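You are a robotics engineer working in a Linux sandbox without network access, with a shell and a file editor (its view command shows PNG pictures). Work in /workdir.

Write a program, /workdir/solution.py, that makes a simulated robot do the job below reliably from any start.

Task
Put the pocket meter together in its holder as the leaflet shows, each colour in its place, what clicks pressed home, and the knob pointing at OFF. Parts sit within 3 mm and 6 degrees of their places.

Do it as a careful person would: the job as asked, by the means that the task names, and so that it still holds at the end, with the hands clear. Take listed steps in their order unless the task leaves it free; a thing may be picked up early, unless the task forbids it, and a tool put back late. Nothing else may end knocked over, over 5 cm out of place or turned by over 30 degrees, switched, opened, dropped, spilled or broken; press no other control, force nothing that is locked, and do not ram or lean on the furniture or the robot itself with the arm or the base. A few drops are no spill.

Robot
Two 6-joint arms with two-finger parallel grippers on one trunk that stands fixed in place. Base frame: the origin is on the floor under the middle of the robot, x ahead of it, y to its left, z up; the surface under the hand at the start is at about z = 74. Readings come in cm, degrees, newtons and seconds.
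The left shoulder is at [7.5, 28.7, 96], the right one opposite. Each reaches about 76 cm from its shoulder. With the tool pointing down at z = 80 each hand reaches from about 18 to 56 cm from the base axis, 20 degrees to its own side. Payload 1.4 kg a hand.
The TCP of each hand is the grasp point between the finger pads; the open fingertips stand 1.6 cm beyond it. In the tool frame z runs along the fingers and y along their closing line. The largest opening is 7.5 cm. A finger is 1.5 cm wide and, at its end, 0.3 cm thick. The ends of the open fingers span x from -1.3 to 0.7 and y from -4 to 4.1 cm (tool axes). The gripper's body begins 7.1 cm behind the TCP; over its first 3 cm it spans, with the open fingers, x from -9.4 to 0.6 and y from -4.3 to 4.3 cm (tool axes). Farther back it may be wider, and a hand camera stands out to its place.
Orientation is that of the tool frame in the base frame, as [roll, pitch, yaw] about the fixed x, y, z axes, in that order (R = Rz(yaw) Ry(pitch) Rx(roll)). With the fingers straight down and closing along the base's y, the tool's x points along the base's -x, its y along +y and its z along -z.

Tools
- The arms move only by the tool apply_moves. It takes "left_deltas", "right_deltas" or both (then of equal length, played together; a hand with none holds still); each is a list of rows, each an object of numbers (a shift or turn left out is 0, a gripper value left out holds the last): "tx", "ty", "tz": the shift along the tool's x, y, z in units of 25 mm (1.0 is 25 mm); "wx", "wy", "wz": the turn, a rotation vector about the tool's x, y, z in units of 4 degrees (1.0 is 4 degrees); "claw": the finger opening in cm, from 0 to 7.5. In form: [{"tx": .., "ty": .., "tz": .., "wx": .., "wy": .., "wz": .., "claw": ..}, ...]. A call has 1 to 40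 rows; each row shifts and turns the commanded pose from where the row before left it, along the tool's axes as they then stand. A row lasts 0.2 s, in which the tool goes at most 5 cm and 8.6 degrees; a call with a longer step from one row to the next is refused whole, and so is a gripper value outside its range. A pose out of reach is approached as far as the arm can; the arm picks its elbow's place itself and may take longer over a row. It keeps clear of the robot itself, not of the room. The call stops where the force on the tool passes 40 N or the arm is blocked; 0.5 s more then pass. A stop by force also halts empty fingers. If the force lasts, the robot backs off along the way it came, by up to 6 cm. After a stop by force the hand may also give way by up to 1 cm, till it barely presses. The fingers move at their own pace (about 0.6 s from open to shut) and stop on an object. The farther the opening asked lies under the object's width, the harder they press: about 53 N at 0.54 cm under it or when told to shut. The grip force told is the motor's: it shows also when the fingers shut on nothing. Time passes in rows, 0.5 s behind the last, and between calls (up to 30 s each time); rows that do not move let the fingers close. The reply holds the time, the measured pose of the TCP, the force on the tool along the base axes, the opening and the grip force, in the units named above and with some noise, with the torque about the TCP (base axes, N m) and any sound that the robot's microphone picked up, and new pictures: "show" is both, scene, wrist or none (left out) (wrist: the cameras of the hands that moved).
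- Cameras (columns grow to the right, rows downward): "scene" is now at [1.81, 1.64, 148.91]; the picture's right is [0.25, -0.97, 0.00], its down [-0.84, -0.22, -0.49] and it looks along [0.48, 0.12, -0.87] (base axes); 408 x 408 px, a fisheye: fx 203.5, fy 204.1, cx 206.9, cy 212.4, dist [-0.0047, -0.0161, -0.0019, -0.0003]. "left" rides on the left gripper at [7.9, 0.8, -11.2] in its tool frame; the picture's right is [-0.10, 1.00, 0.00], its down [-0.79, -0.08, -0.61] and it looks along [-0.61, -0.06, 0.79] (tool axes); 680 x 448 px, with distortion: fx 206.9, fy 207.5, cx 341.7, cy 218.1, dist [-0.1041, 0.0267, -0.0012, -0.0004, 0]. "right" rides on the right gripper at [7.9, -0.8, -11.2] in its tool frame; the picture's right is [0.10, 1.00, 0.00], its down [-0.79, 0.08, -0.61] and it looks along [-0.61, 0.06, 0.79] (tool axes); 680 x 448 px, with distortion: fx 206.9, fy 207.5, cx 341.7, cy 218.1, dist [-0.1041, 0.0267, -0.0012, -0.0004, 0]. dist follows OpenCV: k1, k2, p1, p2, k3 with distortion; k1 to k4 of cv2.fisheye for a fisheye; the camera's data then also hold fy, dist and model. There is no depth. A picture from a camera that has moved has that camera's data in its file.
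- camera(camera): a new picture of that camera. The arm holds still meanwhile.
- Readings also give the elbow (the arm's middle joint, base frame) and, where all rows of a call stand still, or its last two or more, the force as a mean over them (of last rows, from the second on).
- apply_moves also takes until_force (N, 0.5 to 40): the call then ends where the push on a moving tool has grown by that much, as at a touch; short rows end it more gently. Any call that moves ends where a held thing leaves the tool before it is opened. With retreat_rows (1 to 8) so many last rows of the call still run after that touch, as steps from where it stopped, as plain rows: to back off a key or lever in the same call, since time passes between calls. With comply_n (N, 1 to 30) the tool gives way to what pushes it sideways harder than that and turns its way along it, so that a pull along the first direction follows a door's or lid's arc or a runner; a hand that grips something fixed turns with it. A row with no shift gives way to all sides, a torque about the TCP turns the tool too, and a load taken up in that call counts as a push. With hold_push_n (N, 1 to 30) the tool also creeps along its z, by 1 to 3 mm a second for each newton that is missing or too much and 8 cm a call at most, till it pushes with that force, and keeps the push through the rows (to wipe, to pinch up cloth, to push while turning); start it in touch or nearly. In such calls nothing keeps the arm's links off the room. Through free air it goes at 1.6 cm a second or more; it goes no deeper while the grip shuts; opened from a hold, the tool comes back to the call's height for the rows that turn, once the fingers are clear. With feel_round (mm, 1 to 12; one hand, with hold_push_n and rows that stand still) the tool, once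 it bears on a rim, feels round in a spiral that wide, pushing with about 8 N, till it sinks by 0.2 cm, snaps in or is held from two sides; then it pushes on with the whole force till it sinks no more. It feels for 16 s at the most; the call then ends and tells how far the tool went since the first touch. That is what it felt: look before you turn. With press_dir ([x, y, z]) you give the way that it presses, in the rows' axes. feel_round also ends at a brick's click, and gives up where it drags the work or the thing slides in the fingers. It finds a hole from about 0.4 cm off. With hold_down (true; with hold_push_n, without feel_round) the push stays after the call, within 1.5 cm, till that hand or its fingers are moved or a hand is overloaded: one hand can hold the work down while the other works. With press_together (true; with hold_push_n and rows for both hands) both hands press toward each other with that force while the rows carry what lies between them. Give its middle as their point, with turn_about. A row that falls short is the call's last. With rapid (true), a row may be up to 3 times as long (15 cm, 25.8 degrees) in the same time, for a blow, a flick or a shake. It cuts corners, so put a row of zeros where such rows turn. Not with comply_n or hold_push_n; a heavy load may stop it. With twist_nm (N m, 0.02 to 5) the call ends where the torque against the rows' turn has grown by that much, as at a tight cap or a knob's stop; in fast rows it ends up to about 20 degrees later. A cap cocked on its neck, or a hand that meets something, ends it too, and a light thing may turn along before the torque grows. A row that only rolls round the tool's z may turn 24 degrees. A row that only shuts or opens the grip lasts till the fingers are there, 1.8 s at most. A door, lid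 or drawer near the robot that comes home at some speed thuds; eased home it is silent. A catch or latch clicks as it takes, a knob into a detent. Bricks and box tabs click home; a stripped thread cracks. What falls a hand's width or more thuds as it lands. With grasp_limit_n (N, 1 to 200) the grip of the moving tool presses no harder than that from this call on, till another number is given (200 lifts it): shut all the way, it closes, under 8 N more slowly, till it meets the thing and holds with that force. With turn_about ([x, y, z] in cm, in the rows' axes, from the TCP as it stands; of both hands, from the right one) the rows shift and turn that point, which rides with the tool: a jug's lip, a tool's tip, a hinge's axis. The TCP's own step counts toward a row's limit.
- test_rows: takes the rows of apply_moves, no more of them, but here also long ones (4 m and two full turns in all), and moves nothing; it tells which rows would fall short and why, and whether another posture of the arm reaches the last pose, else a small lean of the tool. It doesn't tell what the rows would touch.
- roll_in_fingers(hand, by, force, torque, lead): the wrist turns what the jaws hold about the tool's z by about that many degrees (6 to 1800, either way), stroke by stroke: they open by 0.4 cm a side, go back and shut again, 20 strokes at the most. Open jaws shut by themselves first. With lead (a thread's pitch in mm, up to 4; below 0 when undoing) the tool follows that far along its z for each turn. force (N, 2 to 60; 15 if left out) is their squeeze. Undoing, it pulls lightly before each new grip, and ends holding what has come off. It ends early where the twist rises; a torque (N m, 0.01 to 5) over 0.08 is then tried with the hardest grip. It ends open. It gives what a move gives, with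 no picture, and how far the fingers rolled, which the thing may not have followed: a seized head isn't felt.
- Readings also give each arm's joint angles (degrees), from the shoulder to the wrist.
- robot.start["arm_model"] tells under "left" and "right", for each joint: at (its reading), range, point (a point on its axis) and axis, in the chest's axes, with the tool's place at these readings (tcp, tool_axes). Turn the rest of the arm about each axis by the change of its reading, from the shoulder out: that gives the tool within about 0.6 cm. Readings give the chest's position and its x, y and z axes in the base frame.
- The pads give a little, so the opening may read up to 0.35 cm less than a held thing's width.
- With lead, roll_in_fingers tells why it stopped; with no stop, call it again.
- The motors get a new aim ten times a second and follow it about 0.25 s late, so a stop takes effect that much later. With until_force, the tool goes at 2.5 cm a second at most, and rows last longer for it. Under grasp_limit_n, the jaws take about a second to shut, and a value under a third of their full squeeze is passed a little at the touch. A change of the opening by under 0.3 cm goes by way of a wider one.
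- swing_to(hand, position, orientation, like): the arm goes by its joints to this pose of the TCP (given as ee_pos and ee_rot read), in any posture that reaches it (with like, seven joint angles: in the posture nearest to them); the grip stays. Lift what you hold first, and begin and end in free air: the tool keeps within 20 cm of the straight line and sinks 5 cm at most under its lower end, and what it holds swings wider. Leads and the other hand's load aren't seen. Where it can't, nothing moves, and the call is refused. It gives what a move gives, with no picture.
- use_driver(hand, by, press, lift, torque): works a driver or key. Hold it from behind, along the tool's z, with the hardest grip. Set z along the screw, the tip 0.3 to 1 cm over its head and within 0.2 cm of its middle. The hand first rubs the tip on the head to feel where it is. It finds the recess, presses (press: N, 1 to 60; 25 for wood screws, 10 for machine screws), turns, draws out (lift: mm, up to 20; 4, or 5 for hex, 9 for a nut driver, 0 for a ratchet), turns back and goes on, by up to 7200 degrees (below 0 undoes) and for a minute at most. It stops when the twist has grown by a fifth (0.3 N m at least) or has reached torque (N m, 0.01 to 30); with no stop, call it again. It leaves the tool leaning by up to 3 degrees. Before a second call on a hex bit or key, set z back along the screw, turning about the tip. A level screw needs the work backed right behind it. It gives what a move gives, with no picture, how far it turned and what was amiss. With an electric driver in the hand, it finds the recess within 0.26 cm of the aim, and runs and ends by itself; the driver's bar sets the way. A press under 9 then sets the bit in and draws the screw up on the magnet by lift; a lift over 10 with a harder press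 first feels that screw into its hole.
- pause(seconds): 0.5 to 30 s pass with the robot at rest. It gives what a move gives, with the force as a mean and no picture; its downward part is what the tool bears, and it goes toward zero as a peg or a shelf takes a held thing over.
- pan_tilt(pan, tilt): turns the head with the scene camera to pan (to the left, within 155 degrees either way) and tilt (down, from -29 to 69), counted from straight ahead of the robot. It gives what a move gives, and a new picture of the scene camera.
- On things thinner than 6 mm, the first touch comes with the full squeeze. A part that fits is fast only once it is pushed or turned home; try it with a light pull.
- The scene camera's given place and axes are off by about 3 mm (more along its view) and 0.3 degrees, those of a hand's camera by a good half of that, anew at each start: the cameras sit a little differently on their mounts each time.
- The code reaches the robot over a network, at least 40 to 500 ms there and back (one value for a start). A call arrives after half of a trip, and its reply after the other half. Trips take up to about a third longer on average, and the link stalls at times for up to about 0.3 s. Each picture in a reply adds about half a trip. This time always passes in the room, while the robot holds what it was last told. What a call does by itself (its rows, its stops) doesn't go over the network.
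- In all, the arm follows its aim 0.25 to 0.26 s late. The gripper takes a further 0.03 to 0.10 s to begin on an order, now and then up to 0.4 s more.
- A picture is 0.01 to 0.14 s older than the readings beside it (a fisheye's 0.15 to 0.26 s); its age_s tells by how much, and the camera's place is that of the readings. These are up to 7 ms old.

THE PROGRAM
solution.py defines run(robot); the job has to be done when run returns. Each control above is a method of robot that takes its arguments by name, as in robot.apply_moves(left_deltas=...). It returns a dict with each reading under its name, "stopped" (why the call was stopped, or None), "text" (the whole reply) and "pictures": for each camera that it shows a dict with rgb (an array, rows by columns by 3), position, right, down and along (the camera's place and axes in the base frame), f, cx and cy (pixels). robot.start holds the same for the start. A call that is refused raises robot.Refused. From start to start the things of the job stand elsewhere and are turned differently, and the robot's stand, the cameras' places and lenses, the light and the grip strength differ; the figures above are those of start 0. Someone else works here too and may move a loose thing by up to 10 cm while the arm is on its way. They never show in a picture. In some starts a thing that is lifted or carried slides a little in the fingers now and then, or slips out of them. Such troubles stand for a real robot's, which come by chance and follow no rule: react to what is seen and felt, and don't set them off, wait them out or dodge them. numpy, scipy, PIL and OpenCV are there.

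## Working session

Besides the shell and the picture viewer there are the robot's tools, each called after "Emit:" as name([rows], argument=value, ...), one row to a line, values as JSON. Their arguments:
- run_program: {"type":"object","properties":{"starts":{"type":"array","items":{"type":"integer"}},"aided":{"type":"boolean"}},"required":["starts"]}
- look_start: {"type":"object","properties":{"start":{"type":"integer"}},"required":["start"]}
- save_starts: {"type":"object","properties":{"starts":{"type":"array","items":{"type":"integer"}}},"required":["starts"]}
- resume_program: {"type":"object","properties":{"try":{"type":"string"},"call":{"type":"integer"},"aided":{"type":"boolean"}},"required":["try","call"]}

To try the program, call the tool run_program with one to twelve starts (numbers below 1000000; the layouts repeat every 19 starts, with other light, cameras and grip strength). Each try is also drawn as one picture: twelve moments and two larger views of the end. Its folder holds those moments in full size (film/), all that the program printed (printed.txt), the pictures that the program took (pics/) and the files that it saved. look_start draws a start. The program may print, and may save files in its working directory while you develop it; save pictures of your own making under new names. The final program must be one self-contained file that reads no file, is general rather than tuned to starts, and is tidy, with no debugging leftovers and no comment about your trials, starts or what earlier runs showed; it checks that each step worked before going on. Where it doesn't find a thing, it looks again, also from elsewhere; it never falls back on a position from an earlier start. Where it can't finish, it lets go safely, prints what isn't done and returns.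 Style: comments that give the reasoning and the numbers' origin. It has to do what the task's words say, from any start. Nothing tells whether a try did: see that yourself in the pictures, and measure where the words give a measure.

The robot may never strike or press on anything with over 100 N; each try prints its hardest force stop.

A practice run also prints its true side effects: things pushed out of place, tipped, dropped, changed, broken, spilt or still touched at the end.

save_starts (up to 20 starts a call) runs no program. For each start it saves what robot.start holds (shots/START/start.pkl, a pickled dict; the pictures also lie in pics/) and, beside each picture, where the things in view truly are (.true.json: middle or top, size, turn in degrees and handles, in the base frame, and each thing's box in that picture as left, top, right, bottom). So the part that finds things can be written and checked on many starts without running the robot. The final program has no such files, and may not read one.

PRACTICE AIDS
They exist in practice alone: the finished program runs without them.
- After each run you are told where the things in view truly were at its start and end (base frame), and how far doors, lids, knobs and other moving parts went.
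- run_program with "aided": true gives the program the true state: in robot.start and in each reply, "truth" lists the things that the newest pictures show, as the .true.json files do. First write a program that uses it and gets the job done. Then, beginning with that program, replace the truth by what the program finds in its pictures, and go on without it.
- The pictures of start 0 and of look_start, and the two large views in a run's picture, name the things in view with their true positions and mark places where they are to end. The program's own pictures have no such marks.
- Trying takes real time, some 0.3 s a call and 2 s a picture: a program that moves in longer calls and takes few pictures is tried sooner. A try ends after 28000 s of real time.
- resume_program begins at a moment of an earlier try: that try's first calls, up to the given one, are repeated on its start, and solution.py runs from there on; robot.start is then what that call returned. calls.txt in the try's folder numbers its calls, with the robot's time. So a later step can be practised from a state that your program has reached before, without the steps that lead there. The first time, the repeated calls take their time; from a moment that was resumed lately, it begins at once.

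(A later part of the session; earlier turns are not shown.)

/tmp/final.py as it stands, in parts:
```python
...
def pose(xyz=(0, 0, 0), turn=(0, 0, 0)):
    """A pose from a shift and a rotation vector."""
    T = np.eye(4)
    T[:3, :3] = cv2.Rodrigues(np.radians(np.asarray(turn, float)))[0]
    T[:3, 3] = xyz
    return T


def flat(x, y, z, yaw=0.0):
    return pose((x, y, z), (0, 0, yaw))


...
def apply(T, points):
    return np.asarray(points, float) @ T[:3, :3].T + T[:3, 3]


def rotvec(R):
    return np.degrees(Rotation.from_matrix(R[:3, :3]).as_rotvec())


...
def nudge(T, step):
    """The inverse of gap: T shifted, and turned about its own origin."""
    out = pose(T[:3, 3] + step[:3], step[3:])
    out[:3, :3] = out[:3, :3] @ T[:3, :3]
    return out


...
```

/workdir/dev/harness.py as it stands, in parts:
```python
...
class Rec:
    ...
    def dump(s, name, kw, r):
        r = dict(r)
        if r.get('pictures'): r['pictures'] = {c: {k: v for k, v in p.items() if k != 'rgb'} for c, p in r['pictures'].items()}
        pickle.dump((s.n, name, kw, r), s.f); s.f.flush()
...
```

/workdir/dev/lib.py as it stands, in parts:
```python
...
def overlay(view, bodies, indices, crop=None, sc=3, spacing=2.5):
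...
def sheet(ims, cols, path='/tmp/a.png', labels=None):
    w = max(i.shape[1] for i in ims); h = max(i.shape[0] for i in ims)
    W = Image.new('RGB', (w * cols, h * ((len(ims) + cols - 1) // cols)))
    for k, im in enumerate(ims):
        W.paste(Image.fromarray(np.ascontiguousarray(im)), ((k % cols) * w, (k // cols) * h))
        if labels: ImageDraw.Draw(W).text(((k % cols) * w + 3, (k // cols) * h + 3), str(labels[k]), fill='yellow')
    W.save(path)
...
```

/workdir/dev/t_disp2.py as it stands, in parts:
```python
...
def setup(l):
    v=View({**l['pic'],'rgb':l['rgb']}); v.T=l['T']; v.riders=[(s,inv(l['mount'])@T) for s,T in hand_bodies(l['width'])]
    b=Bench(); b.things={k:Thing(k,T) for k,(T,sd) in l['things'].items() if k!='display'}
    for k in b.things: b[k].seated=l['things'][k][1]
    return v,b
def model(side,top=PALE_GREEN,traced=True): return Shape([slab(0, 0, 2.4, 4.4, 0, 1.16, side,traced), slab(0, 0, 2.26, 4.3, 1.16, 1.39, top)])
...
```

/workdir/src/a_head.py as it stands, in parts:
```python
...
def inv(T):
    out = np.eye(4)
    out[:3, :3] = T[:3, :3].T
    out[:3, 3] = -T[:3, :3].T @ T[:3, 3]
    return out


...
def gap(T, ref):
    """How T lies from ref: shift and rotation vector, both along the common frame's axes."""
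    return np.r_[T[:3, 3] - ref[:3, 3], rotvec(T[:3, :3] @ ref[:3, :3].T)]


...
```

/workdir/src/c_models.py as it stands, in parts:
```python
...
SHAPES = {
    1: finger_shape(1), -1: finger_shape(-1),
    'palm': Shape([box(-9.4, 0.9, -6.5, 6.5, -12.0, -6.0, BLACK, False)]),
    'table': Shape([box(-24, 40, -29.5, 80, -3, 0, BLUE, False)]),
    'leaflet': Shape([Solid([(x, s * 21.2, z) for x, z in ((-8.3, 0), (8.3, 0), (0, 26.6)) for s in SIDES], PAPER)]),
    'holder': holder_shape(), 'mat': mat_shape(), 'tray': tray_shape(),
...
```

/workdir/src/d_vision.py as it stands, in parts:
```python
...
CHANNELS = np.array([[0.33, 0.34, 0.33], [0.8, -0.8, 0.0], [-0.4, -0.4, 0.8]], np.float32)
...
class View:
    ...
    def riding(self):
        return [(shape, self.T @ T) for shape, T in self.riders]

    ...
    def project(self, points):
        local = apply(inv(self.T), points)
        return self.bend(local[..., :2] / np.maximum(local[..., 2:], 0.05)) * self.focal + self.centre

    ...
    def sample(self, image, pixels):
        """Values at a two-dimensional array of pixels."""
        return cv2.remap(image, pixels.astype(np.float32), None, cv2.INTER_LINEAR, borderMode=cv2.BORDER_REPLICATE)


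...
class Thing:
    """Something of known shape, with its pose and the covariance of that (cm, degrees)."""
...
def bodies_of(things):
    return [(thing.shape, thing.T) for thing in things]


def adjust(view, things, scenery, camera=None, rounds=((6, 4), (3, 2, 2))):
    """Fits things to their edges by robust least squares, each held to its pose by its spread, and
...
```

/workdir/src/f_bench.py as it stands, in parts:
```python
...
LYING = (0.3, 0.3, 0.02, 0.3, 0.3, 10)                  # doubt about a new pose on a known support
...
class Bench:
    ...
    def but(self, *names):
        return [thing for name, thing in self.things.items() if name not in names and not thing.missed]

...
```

```bash
cd /workdir && export OMP_NUM_THREADS=1 OPENBLAS_NUM_THREADS=1 && cat > /tmp/t.py <<'E'
exec(open('/workdir/dev/t_disp2.py').read().split('if __name__')[0])
SHAPES['display']=model((225,225,208)); A=[];B=[]
for st,n,dist,T,l in D:
    if st%19 not in (2,11): continue
    v,b=setup(l); t=Thing('display',T,LYING); t.gains=np.array((.3,2.5,2.5)); adjust(v,[t],b.but(),rounds=((6,4),(3,2)))
    print(st,n,round(t.score,2),gap(t.T,T)[[0,1,5]].round(2),end=' | ')
    if (st,n) in ((325,194),(325,16),(334,176),(334,12)):
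        c=v.project(apply(t.T,t.shape.middle)).astype(int); h=37; crop=(c[0]-h,c[1]-h,c[0]+h,c[1]+h); bs=[(t.shape,T)]+bodies_of(b.but())+v.riding()
        A.append(overlay(v,bs,[0],crop,4)); v.rgb=(v.rgb-v.rgb.mean(2,keepdims=True))*5+128; B.append(overlay(v,bs,[],crop,4) if 0 else cv2.resize(v.rgb.clip(0,255).astype(np.uint8)[crop[1]:crop[3],crop[0]:crop[2]],None,fx=4,fy=4)[::-1,::-1])
sheet(A+B,4)
E
python /tmp/t.py && echo ok
```

```text
325 12 0.57 [-0.07 -0.22 -3.52] | 325 16 0.58 [-0.06 -0.15 -5.94] | 325 113 0.63 [-0.12 -0.42 -8.76] | 325 137 0.58 [-0.17 -0.45 -6.85] | 325 139 0.56 [ -0.32  -0.64 -12.74] | 325 176 0.67 [  0.13  -0.28 -10.56] | 325 194 0.46 [-0.19 -0.19 -6.77] | 325 196 0.55 [ -0.23  -0.26 -10.41] | 325 198 0.57 [-0.12 -0.27 -2.69] | 334 12 0.78 [ 0.03 -0.05 -0.78] | 334 14 0.76 [ 0.02  0.02 -1.18] | 334 16 0.82 [ 0.01 -0.01 -0.85] | 334 65 0.86 [ 0.06 -0.04 -0.84] | 334 67 0.8 [ 0.08 -0.05 -2.69] | 334 88 0.71 [ 0.04 -0.07 -0.16] | 334 90 0.63 [-0.06 -0.01  1.94] | 334 108 0.79 [ 0.02 -0.08  0.59] | 334 111 0.83 [ 0.04  0.   -0.31] | 334 132 0.79 [-0.    0.02 -0.35] | 334 134 0.82 [ 0.03 -0.01 -0.57] | 334 155 0.83 [ 0.02 -0.   -0.04] | 334 157 0.84 [ 0.04 -0.01  0.04] | 334 176 0.78 [ 0.05 -0.01 -1.19] | 334 179 0.8 [ 0.07  0.01 -0.02] | 334 181 0.62 [ 0.05  0.03 -0.18] | ok
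```

View /tmp/a.png

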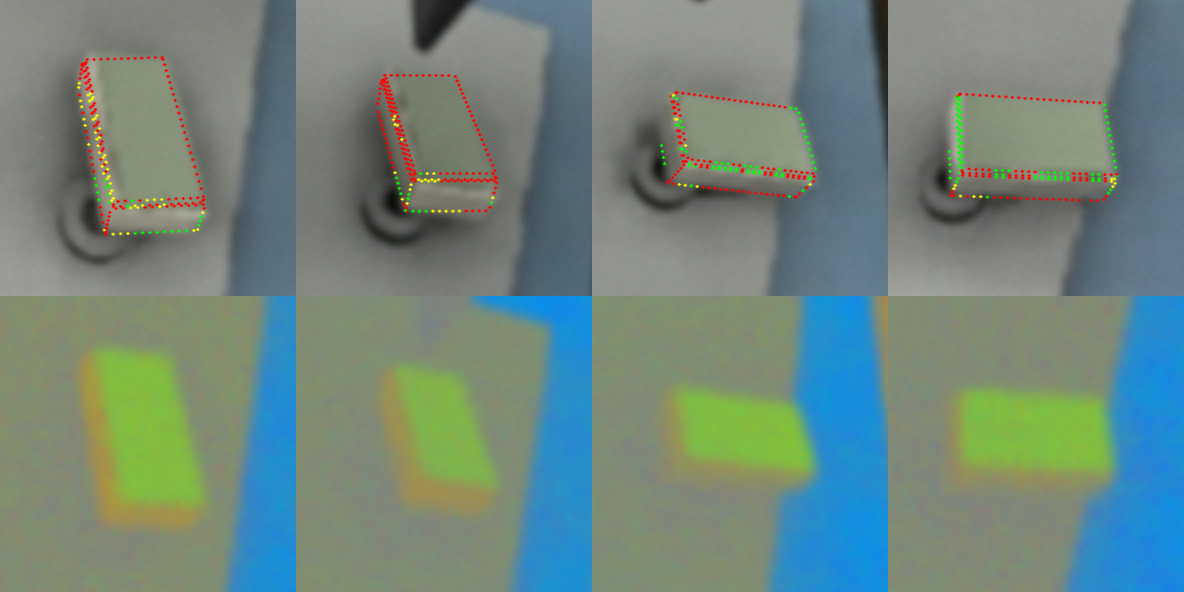

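```bash
cd /workdir && export OMP_NUM_THREADS=1 OPENBLAS_NUM_THREADS=1 && cat > /tmp/t.py <<'E'
exec(open('/workdir/dev/t_disp2.py').read().split('if __name__')[0])
SHAPES['display']=model((215,212,192)); Ts=[]
for st,n,dist,T,l in D:
    if st!=325: continue
    v,b=setup(l); t=Thing('display',T)
    for k in range(3):
        t=Thing('display',t.T,(.3,.3,.1,8,8,10)); t.gains=np.array((.15,3,3)); adjust(v,[t],b.but(),rounds=((5,3),)); t.T=pose((apply(t.T,t.shape.middle)-v.T[:3,3])*(76.05-apply(t.T,t.shape.middle)[2])/(apply(t.T,t.shape.middle)-v.T[:3,3])[2])@t.T
    print(n,round(t.score,2),apply(t.T,t.shape.middle),rotvec(flat(0,0,0,-111)@t.T)); Ts.append(gap(t.T,T))
m=np.median(Ts,0); D=[(st,n,dist,nudge(T,m) if st==325 else T,l) for st,n,dist,T,l in D]; pickle.dump(D,open('/tmp/disp.pkl','wb'))
# colours of top, sides and mat
C=[]
for st,n,dist,T,l in D:
    v,b=setup(l); e=apply(inv(T),v.T[:3,3]); P=[(0,0,1.39),(1.2*np.sign(e[0]),0,.6) if abs(e[0])>abs(e[1]) else (0,2.2*np.sign(e[1]),.6)]
    if dist>17: C.append([v.sample(cv2.blur(v.rgb,(3,3)),v.project(apply(T,[p]))[None])[0,0] for p in P])
C=np.array(C); print(np.median(C,0), (C@CHANNELS.T).mean(0), (C@CHANNELS.T).std(0))
E
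python /tmp/t.py; python dev/t_disp2.py "[('a',(.3,2.5,2.5),model(DULL_WHITE)),('b',(.15,3,3),model((215,212,192))),('c',(.15,3,3),model((175,172,154))),('d',(.3,4,4),model((175,172,154))),('e',(.0,3,3),model((175,172,154)))]" | grep -v 'lean 1 near 1'
```

```text
12 0.72 [ 42.172 -15.615  76.05 ] [  9.971 -12.247  -1.439]
16 0.83 [ 42.148 -15.637  76.05 ] [  9.66  -13.312  -1.126]
113 0.88 [ 42.098 -15.635  76.05 ] [  9.735 -13.295  -3.125]
137 0.84 [ 42.117 -15.65   76.05 ] [  8.661 -13.285  -0.762]
139 0.87 [ 42.127 -15.652  76.05 ] [  8.637 -13.013  -1.763]
176 0.77 [ 42.121 -15.676  76.05 ] [ 10.768 -13.358  -6.364]
194 0.75 [ 42.117 -15.655  76.05 ] [  9.001 -13.602  -1.169]
196 0.86 [ 42.128 -15.62   76.05 ] [  8.496 -15.315  -0.611]
198 0.81 [ 42.074 -15.673  76.05 ] [  8.399 -13.332  -2.008]
[[136.19  147.5   123.371]
 [107.26  106.162  96.584]] [[139.347  -7.933 -14.554]
 [106.954   1.612  -8.884]] [[24.505  2.888  3.476]
 [24.009  1.453  2.201]]
a
   lean 0 near 0 66 score 0.84 min 0.56 | err 0.05 max 0.11 away 0.02 yaw 0.4 max 1.3 | false 0.15 max 0.33 pts 201
   lean 0 near 1 18 score 0.75 min 0.65 | err 0.05 max 0.10 away 0.02 yaw 0.4 max 0.8 | false 0.11 max 0.18 pts 233
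   lean 1 near 0 48 score 0.78 min 0.55 | err 0.05 max 0.11 away 0.02 yaw 0.7 max 3.0 | false 0.19 max 0.76 pts 185
b
   lean 0 near 0 66 score 0.77 min 0.42 | err 0.07 max 0.16 away 0.05 yaw 0.4 max 1.4 | false 0.14 max 0.30 pts 201
   lean 0 near 1 18 score 0.65 min 0.51 | err 0.06 max 0.13 away 0.05 yaw 0.3 max 0.8 | false 0.10 max 0.17 pts 233
   lean 1 near 0 48 score 0.71 min 0.43 | err 0.06 max 0.14 away 0.04 yaw 0.7 max 4.1 | false 0.18 max 0.64 pts 185
c
   lean 0 near 0 66 score 0.79 min 0.44 | err 0.07 max 0.16 away 0.06 yaw 0.4 max 1.4 | false 0.14 max 0.36 pts 201
   lean 0 near 1 18 score 0.67 min 0.53 | err 0.06 max 0.13 away 0.05 yaw 0.3 max 0.9 | false 0.11 max 0.18 pts 233
   lean 1 near 0 48 score 0.72 min 0.46 | err 0.06 max 0.15 away 0.04 yaw 0.6 max 2.9 | false 0.18 max 0.65 pts 185
d
   lean 0 near 0 66 score 0.79 min 0.48 | err 0.06 max 0.13 away 0.04 yaw 0.4 max 1.3 | false 0.14 max 0.34 pts 202
   lean 0 near 1 18 score 0.68 min 0.53 | err 0.05 max 0.11 away 0.03 yaw 0.5 max 1.1 | false 0.11 max 0.17 pts 233
   lean 1 near 0 48 score 0.74 min 0.47 | err 0.06 max 0.13 away 0.03 yaw 0.7 max 4.3 | false 0.19 max 0.68 pts 185
e
   lean 0 near 0 66 score 0.78 min 0.43 | err 0.08 max 0.22 away 0.07 yaw 0.4 max 1.5 | false 0.15 max 0.36 pts 201
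   lean 0 near 1 18 score 0.67 min 0.52 | err 0.07 max 0.15 away 0.06 yaw 0.2 max 0.8 | false 0.12 max 0.19 pts 233
   lean 1 near 0 48 score 0.71 min 0.46 | err 0.07 max 0.17 away 0.05 yaw 0.7 max 4.0 | false 0.19 max 0.62 pts 185
```

```bash
cd /workdir && wc -l src/* && cat src/d_vision.py
```

```text
    68 src/a_head.py
    83 src/b_solids.py
   167 src/c_models.py
   300 src/d_vision.py
    10 src/doc.txt
   316 src/e_arm.py
   336 src/f_bench.py
   273 src/g_plan.py
   439 src/h_job.py
  1992 total


# ---------------------------------------------------------------- pictures

# Brightness and two colour differences; these weigh more, as shade and glare change them less.
CHANNELS = np.array([[0.33, 0.34, 0.33], [0.8, -0.8, 0.0], [-0.4, -0.4, 0.8]], np.float32)
DAMPED = np.array([0.5, 1, 1], np.float32)
ACROSS = np.arange(-3.75, 4, 0.5)       # where, in pixels, an edge's expected profile is sampled


class View:
    """One picture, its lens, and the camera's pose (right, down, along), first as it was read."""

    def __init__(self, picture):
        self.rgb = np.asarray(picture['rgb'], np.float32)
        self.image = self.rgb @ CHANNELS.T
        self.focal = np.array([picture['f'], picture.get('fy', picture['f'])])
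        self.centre = np.array([picture['cx'], picture['cy']])
        self.dist = np.asarray(picture['dist'], float)
        self.fisheye = picture['model'] == 'fisheye'
        self.T = np.eye(4)
        self.T[:3, :3] = Rotation.from_matrix(np.c_[picture['right'], picture['down'], picture['along']]).as_matrix()
        self.T[:3, 3] = picture['position']
        self.riders = []        # (shape, pose in the camera's frame) of what moves with the camera
        self.shade = None

    def riding(self):
        return [(shape, self.T @ T) for shape, T in self.riders]

    def balance(self, bodies, about):
        """Takes out exposure and colour cast, going by what should be seen within 18 cm of a point."""
        steps = np.linspace(-18, 18, 25)
        points = about + np.array([(x, y, 0) for x in steps for y in steps])
        pixels = self.project(points)
        pixels = pixels[self.shows(pixels)]
        if len(pixels) > 40:
            _, colours, which = cast(bodies + self.riding(), self.T[:3, 3], self.rays(pixels))
            bright = (which < len(bodies)) & (np.nan_to_num(colours).min(1) > 75)
            if bright.sum() > 20:
                self.rgb = self.rgb / np.median(self.sample(self.rgb, pixels[None])[0, bright] / colours[bright], axis=0)
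                self.rgb = self.rgb.astype(np.float32)
                self.image = self.rgb @ CHANNELS.T

    def bend(self, n):
        x, y = n[..., 0], n[..., 1]
        r2 = x * x + y * y
        if self.fisheye:
            angle = np.arctan(np.sqrt(r2) + 1e-9)
            return n * (angle * np.polyval([*self.dist[::-1], 1], angle ** 2) / (np.sqrt(r2) + 1e-9))[..., None]
        k1, k2, p1, p2, k3 = self.dist
        scale = 1 + r2 * (k1 + r2 * (k2 + r2 * k3))
        return np.stack([x * scale + 2 * p1 * x * y + p2 * (r2 + 2 * x * x),
                         y * scale + 2 * p2 * x * y + p1 * (r2 + 2 * y * y)], -1)

    def project(self, points):
        local = apply(inv(self.T), points)
        return self.bend(local[..., :2] / np.maximum(local[..., 2:], 0.05)) * self.focal + self.centre

    def rays(self, pixels):
        K = np.array([[self.focal[0], 0, self.centre[0]], [0, self.focal[1], self.centre[1]], [0, 0, 1]])
        pixels = np.asarray(pixels, float).reshape(-1, 1, 2)
        if self.fisheye:
            n = cv2.fisheye.undistortPoints(pixels, K, self.dist)
        else:
            n = cv2.undistortPointsIter(pixels, K, self.dist, None, None, (cv2.TERM_CRITERIA_COUNT, 15, 0))
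        rays = np.c_[n.reshape(-1, 2), np.ones(len(n))] @ self.T[:3, :3].T
        return rays / np.linalg.norm(rays, axis=1)[:, None]

    def on_level(self, pixels, z):
        rays = self.rays(pixels)
        return self.T[:3, 3] + rays * ((z - self.T[2, 3]) / rays[:, 2])[:, None]

    def shows(self, pixels, margin=4):
        """Inside the picture, and not in the hand cameras' far corners, which are smeared."""
        size = np.array(self.rgb.shape[1::-1])
        return ((pixels > margin) & (pixels < size - 1 - margin)).all(-1) \
            & (np.linalg.norm((pixels - self.centre) / self.focal, axis=-1) < 1.45)

    def sample(self, image, pixels):
        """Values at a two-dimensional array of pixels."""
        return cv2.remap(image, pixels.astype(np.float32), None, cv2.INTER_LINEAR, borderMode=cv2.BORDER_REPLICATE)


class Trace:
    """Points on those edges of bodies[index] that a view should show, each with the change of
    colour that is expected across it."""

    def __init__(self, view, bodies, index, gains=1):
        (shape, T), self.gains = bodies[index], gains
        eye = view.T[:3, 3]
        a, b, n1, n2 = shape.edges.transpose(1, 0, 2)
        to_eye = apply(inv(T), eye) - a
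        front1, front2 = (to_eye * n1).sum(1) > 0, (to_eye * n2).sum(1) > 0
        outline_or_crease = (front1 != front2) | (front1 & ((n1 * n2).sum(1) < 0.8))
        length = np.linalg.norm(b - a, axis=1) * view.focal[0] / np.linalg.norm(to_eye, axis=1)
        ends = np.cumsum(length * outline_or_crease)
        spacing = max(1.5, np.sqrt(ends[-1]) / 12)      # pixels; big things need no dense trace
        marks = np.arange(spacing / 2, ends[-1], spacing)
        edge = np.searchsorted(ends, marks)
        points = b[edge] + (a - b)[edge] * ((ends[edge] - marks) / length[edge])[:, None]
        world = apply(T, points)
        pixels = view.project(world)
        along = view.project(apply(T, points + 1e-3 * (b - a)[edge])) - pixels
        normal = np.c_[-along[:, 1], along[:, 0]] / (np.linalg.norm(along, axis=1)[:, None] + 1e-12)
        distance = np.linalg.norm(world - eye, axis=1)
        keep = np.flatnonzero(view.shows(pixels))
        keep = keep[cast(bodies, eye, (world[keep] - eye) / distance[keep, None])[0] > distance[keep] - 0.03]
        self.profile = np.zeros((0, len(ACROSS) - 1, 3))
        if len(keep):
            spots = pixels[keep, None] + normal[keep, None] * ACROSS[:, None]
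            colours = cast(bodies, eye, view.rays(spots), view.shade)[1].reshape(len(keep), -1, 3)
            self.profile = np.nan_to_num(np.diff(colours @ CHANNELS.T * gains, axis=1))
        clear = np.linalg.norm(self.profile[:, len(ACROSS) // 2 - 1], axis=1) > 12
        keep, self.profile = keep[clear], self.profile[clear]
        self.view, self.points, self.normal, self.pixels = view, points[keep], normal[keep], pixels[keep]
        self.edge = edge[keep]; self.solid = shape.owner[self.edge]  #DBG

    def respond(self, T, reach):
        """Slides each expected profile across its edge, in half pixels to +-reach. Gives the shifts
        and how strongly the picture answers (1: just as expected)."""
        shifts = np.arange(-2 * reach, 2 * reach + 1) / 2
        self.pixels = self.view.project(apply(T, self.points))
        if not len(self.points):
            return shifts, np.zeros((0, len(shifts)))
        steps = np.arange(ACROSS[0] - reach, ACROSS[-1] + reach + 0.1, 0.5)
        seen = self.view.sample(self.view.image, self.pixels[:, None] + self.normal[:, None] * steps[:, None]) * self.gains
        taps = self.profile * np.exp(-0.5 * ((ACROSS[1:] - 0.25) / 2.0) ** 2)[:, None]

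        def slide(change):
            windows = np.lib.stride_tricks.sliding_window_view(change, taps.shape[1], axis=1)
            return gaussian_filter1d(np.einsum('nsck,nkc->ns', windows, taps), 1.0, axis=1, mode='nearest')

        # The same done to the expected profile, blurred as the lens does (about 0.8 px), gives the
        # answer's proper height, and how far neighbouring edges pull its peak aside.
        ideal = slide(gaussian_filter1d(np.pad(self.profile, ((0, 0), (4, 4), (0, 0))), 1.6, axis=1))
        self.strength = np.sqrt(np.maximum(ideal[:, 4], 1e-6))
        self.pull = 0.5 * peak_between(ideal[:, 3], ideal[:, 4], ideal[:, 5])
        return shifts, slide(np.diff(seen, axis=1)) / self.strength[:, None] ** 2

    def measure(self, T, reach):
        """Finds each edge within reach: sets where it lies along its normal, and its weight."""
        shifts, answer = self.respond(T, reach)
        self.found = self.weight = self.answer = np.zeros(len(answer))
        if not len(answer):
            return
        inner = answer[:, 1:-1]
        peaks = (inner > answer[:, :-2]) & (inner >= answer[:, 2:])
        merit = np.where(peaks, np.minimum(inner, 1.0 + 0.1 * inner) * np.exp(-(shifts[1:-1] / reach) ** 2), 0)
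        best, rows = merit.argmax(1) + 1, np.arange(len(answer))
        shift = shifts[best] + 0.5 * peak_between(*(answer[rows, best + k] for k in (-1, 0, 1))) - self.pull
        self.found = (self.pixels * self.normal).sum(1) + shift
        self.answer = np.where(merit.max(1) > 0, answer[rows, best], 0)
        # Edges of under about 30 grey levels (strength 13) count for less; so do weak answers.
        self.weight = np.clip(self.answer * self.strength / 13, 0, 1) ** 2 * np.clip(self.answer * 3 - 0.45, 0, 1)

    def misses(self, T):
        return self.found - (self.view.project(apply(T, self.points)) * self.normal).sum(1)

    def slopes(self, T, about):
        """Pixels along each normal for a shift (cm) of the body and a turn (degrees) about a point."""
        world = apply(T, self.points)
        pixels = self.view.project(world)
        shift = np.stack([((self.view.project(world + 1e-3 * e) - pixels) * self.normal).sum(1) / 1e-3
                          for e in np.eye(3)], 1)
        return np.c_[shift, np.radians(np.cross(world - about, shift))]

    def score(self, T):
        """The share of the expected edges that the picture shows within about half a pixel."""
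        self.measure(T, 2)
        if len(self.points) < 6:
            return 0.0
        weight = np.minimum(self.strength / 20, 1)
        good = np.clip(self.answer * 2, 0, 1) * np.exp(-0.5 * (self.misses(T) / 0.7) ** 2)
        return float(good @ weight / weight.sum())


def peak_between(left, middle, right):
    """The top of a parabola through three values, in steps from the middle one."""
    return np.clip(0.5 * (right - left) / np.maximum(2 * middle - left - right, 1e-9), -1.5, 1.5)


class Thing:
    """Something of known shape, with its pose and the covariance of that (cm, degrees)."""

    def __init__(self, name, T, sigma=(1e-3,) * 6):
        self.name, self.shape, self.T = name, SHAPES[name], T
        self.spread = np.diag(np.square(sigma))
        if name in ROUND:
            self.spread[5, 5] = 1e-6
        self.score, self.points = 0.0, 0        # how well the last picture showed it, on how many edge points
        self.trust = 0.0                        # how clearly it was found: 0.8 will do, 1.2 is beyond doubt
        self.seated = self.clicked = self.missed = False
        self.gains = 1

    def proof(self):
        """The score, marked down where much of the thing is hidden: a few edges match anywhere.
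        From 15 cm a small part shows 35 points or more for each cm of its radius."""
        return self.score * min(1, self.points / (33 * min(self.shape.radius, 1.5))) ** 2


def bodies_of(things):
    return [(thing.shape, thing.T) for thing in things]


def adjust(view, things, scenery, camera=None, rounds=((6, 4), (3, 2, 2))):
    """Fits things to their edges by robust least squares, each held to its pose by its spread, and
    the view too if camera gives a pose and a spread for it. Sets new poses, spreads and scores."""
    movers = things + [view] * bool(camera)
    priors = [(thing.T, thing.spread) for thing in things] + [camera] * bool(camera)
    stiff = block_diag(*[np.linalg.inv(spread) for _, spread in priors])
    for reaches in rounds:
        bodies = bodies_of(things + scenery) + view.riding()
        traces = [Trace(view, bodies, i, thing.gains) for i, thing in enumerate(things)]
        for reach in reaches:
            for trace, thing in zip(traces, things):
                trace.measure(thing.T, reach)
            J = block_diag(*[trace.slopes(thing.T, thing.T[:3, 3]) for trace, thing in zip(traces, things)])
            if camera:
                J = np.c_[J, -np.vstack([trace.slopes(thing.T, view.T[:3, 3]) for trace, thing in zip(traces, things)])]
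            miss = np.concatenate([trace.misses(thing.T) for trace, thing in zip(traces, things)])
            weight = np.concatenate([trace.weight for trace in traces])
            off = np.concatenate([gap(mover.T, T) for mover, (T, _) in zip(movers, priors)])
            step = np.zeros(len(off))
            for width in np.geomspace(reach, max(0.4, reach / 6), 6):
                # Neighbouring points err together, so each counts as if it were good to 0.6 px only.
                w = weight / (1 + ((miss - J @ step) / width) ** 2) ** 2 / 0.6 ** 2
                information = J.T @ (J * w[:, None]) + stiff
                step = np.linalg.solve(information, J.T @ (w * miss) - stiff @ off)
            for mover, own in zip(movers, step.reshape(-1, 6)):
                mover.T = nudge(mover.T, own)
    spread = np.linalg.inv(information)
    for i, mover in enumerate(movers):
        mover.spread = spread[6 * i:6 * i + 6, 6 * i:6 * i + 6]
    for trace, thing in zip(traces, things):
        thing.score, thing.points = trace.score(thing.T), len(trace.points)


def misfit(view, bodies, around):
    """How badly the bodies' colours match the picture, over a grid that covers some points."""
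    pixels = view.project(around)
    steps = [np.linspace(low, high, 50) for low, high in zip(pixels.min(0), pixels.max(0))]
    pixels = np.stack(np.meshgrid(*steps), -1).reshape(-1, 2)
    colours = cast(bodies + view.riding(), view.T[:3, 3], view.rays(pixels))[1] @ CHANNELS.T
    apart = np.linalg.norm((view.sample(view.image, pixels[None])[0] - colours) * DAMPED, axis=1)
    return np.nansum(np.minimum(apart, 80) * view.shows(pixels))


def hunt(view, known, shape, turns, centre, reach):
    """Looks within reach of a point for spots that the shape, turned in one of the given ways,
    explains better than the known bodies do. Gives (merit, pose), best first; the pose is only
    known up to a shift along the line of sight."""
    eye = view.T[:3, 3]
    distance = norm(centre - eye)
    cell = max(0.8 * distance / view.focal[0], shape.radius / 22)
    half = int((shape.radius + shape.size[2] * 0.5) / cell) + 3
    span = int(reach / cell)
    steps = cell * np.arange(-span - half, span + half + 1)
    grid = centre + np.stack(np.meshgrid(steps, steps, [0], indexing='ij'), -1)[:, :, 0]
    rays = (grid - eye) / np.linalg.norm(grid - eye, axis=-1, keepdims=True)
    pixels = view.project(grid)
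    depth, expected, _ = cast(known + view.riding(), eye, rays.reshape(-1, 3))
    depth = depth.reshape(grid.shape[:2])
    usable = view.shows(pixels) & (depth > 0.6 * np.linalg.norm(grid - eye, axis=-1))
    if shape.size[2] < 10:      # only tall things show against the unknown room
        usable &= np.isfinite(depth)
    seen, expected = view.sample(view.rgb, pixels), np.nan_to_num(expected, nan=128).reshape(grid.shape)
    if shape.radius < 4:
        # Shade and glare are what a small thing's surroundings have in common; hidden spots vote both ways.
        light = np.where(usable[..., None], 100 * seen / (expected + 1), 100 + 50 * (-1) ** np.arange(len(grid))[:, None])
        seen = seen * 100 / cv2.medianBlur(light.clip(55, 160).astype(np.uint8), 4 * half + 1)
    seen = seen @ CHANNELS.T * DAMPED
    unexplained = np.linalg.norm(seen - expected @ CHANNELS.T * DAMPED, axis=-1)
    palette = np.unique([s.colour * shade for s in shape.solids for shade in (1, 0.6)], axis=0) @ CHANNELS.T * DAMPED
    apart = np.linalg.norm(seen - palette[:, None, None], axis=-1)
    gains = ((unexplained - apart) / (unexplained + apart + 6) * usable).astype(np.float32)     # 6: the grain
    promise = cv2.blur(np.maximum(gains.max(0), 0), (max(2, int(shape.size[:2].min() / cell)),) * 2)

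    # The shape looks about the same all over a tile that is a third of the distance wide.
    found = []
    tiles = np.array_split(np.arange(half, half + 2 * span + 1), int(6 * reach / distance) + 1)
    for rows, columns in ((r, c) for r in tiles for c in tiles):
        if promise[np.ix_(rows, columns)].max() < 0.12:
            continue
        i, j = rows[len(rows) // 2], columns[len(columns) // 2]
        window = np.s_[rows[0] - half:rows[-1] + half + 1, columns[0] - half:columns[-1] + half + 1]
        patch = rays[i - half:i + half + 1, j - half:j + half + 1]
        for turn in turns:
            colours = cast([(shape, pose(grid[i, j]) @ turn @ pose(-shape.middle))], eye, patch.reshape(-1, 3))[1]
            inside = np.isfinite(colours[:, 0]).reshape(patch.shape[:2]).astype(np.float32)
            nearest = np.linalg.norm(np.nan_to_num(colours) @ CHANNELS.T * DAMPED - palette[:, None], axis=-1).argmin(0)
            masks = {k: inside * (nearest == k).reshape(inside.shape) for k in np.unique(nearest[inside.ravel() > 0])}
            # Each colour should gain where the shape has it, and lose just outside the outline.
            outside = 1 - cv2.dilate(inside, np.ones((3, 3)))
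            rims = {k: cv2.blur(mask, (7, 7)) * outside for k, mask in masks.items()}
            rim_size = max(sum(rim.sum() for rim in rims.values()), 1)
            merit = sum(cv2.matchTemplate(gains[k][window], masks[k] / inside.sum() - 0.6 * rims[k] / rim_size, cv2.TM_CCORR)
                        for k in masks)
            for a, b in np.argwhere((merit >= cv2.dilate(merit, np.ones((7, 7)))) & (merit > 0.2)):
                found.append((float(merit[a, b]), pose(grid[rows[a], columns[b]]) @ turn @ pose(-shape.middle)))
    return sorted(found, key=lambda entry: -entry[0])
```

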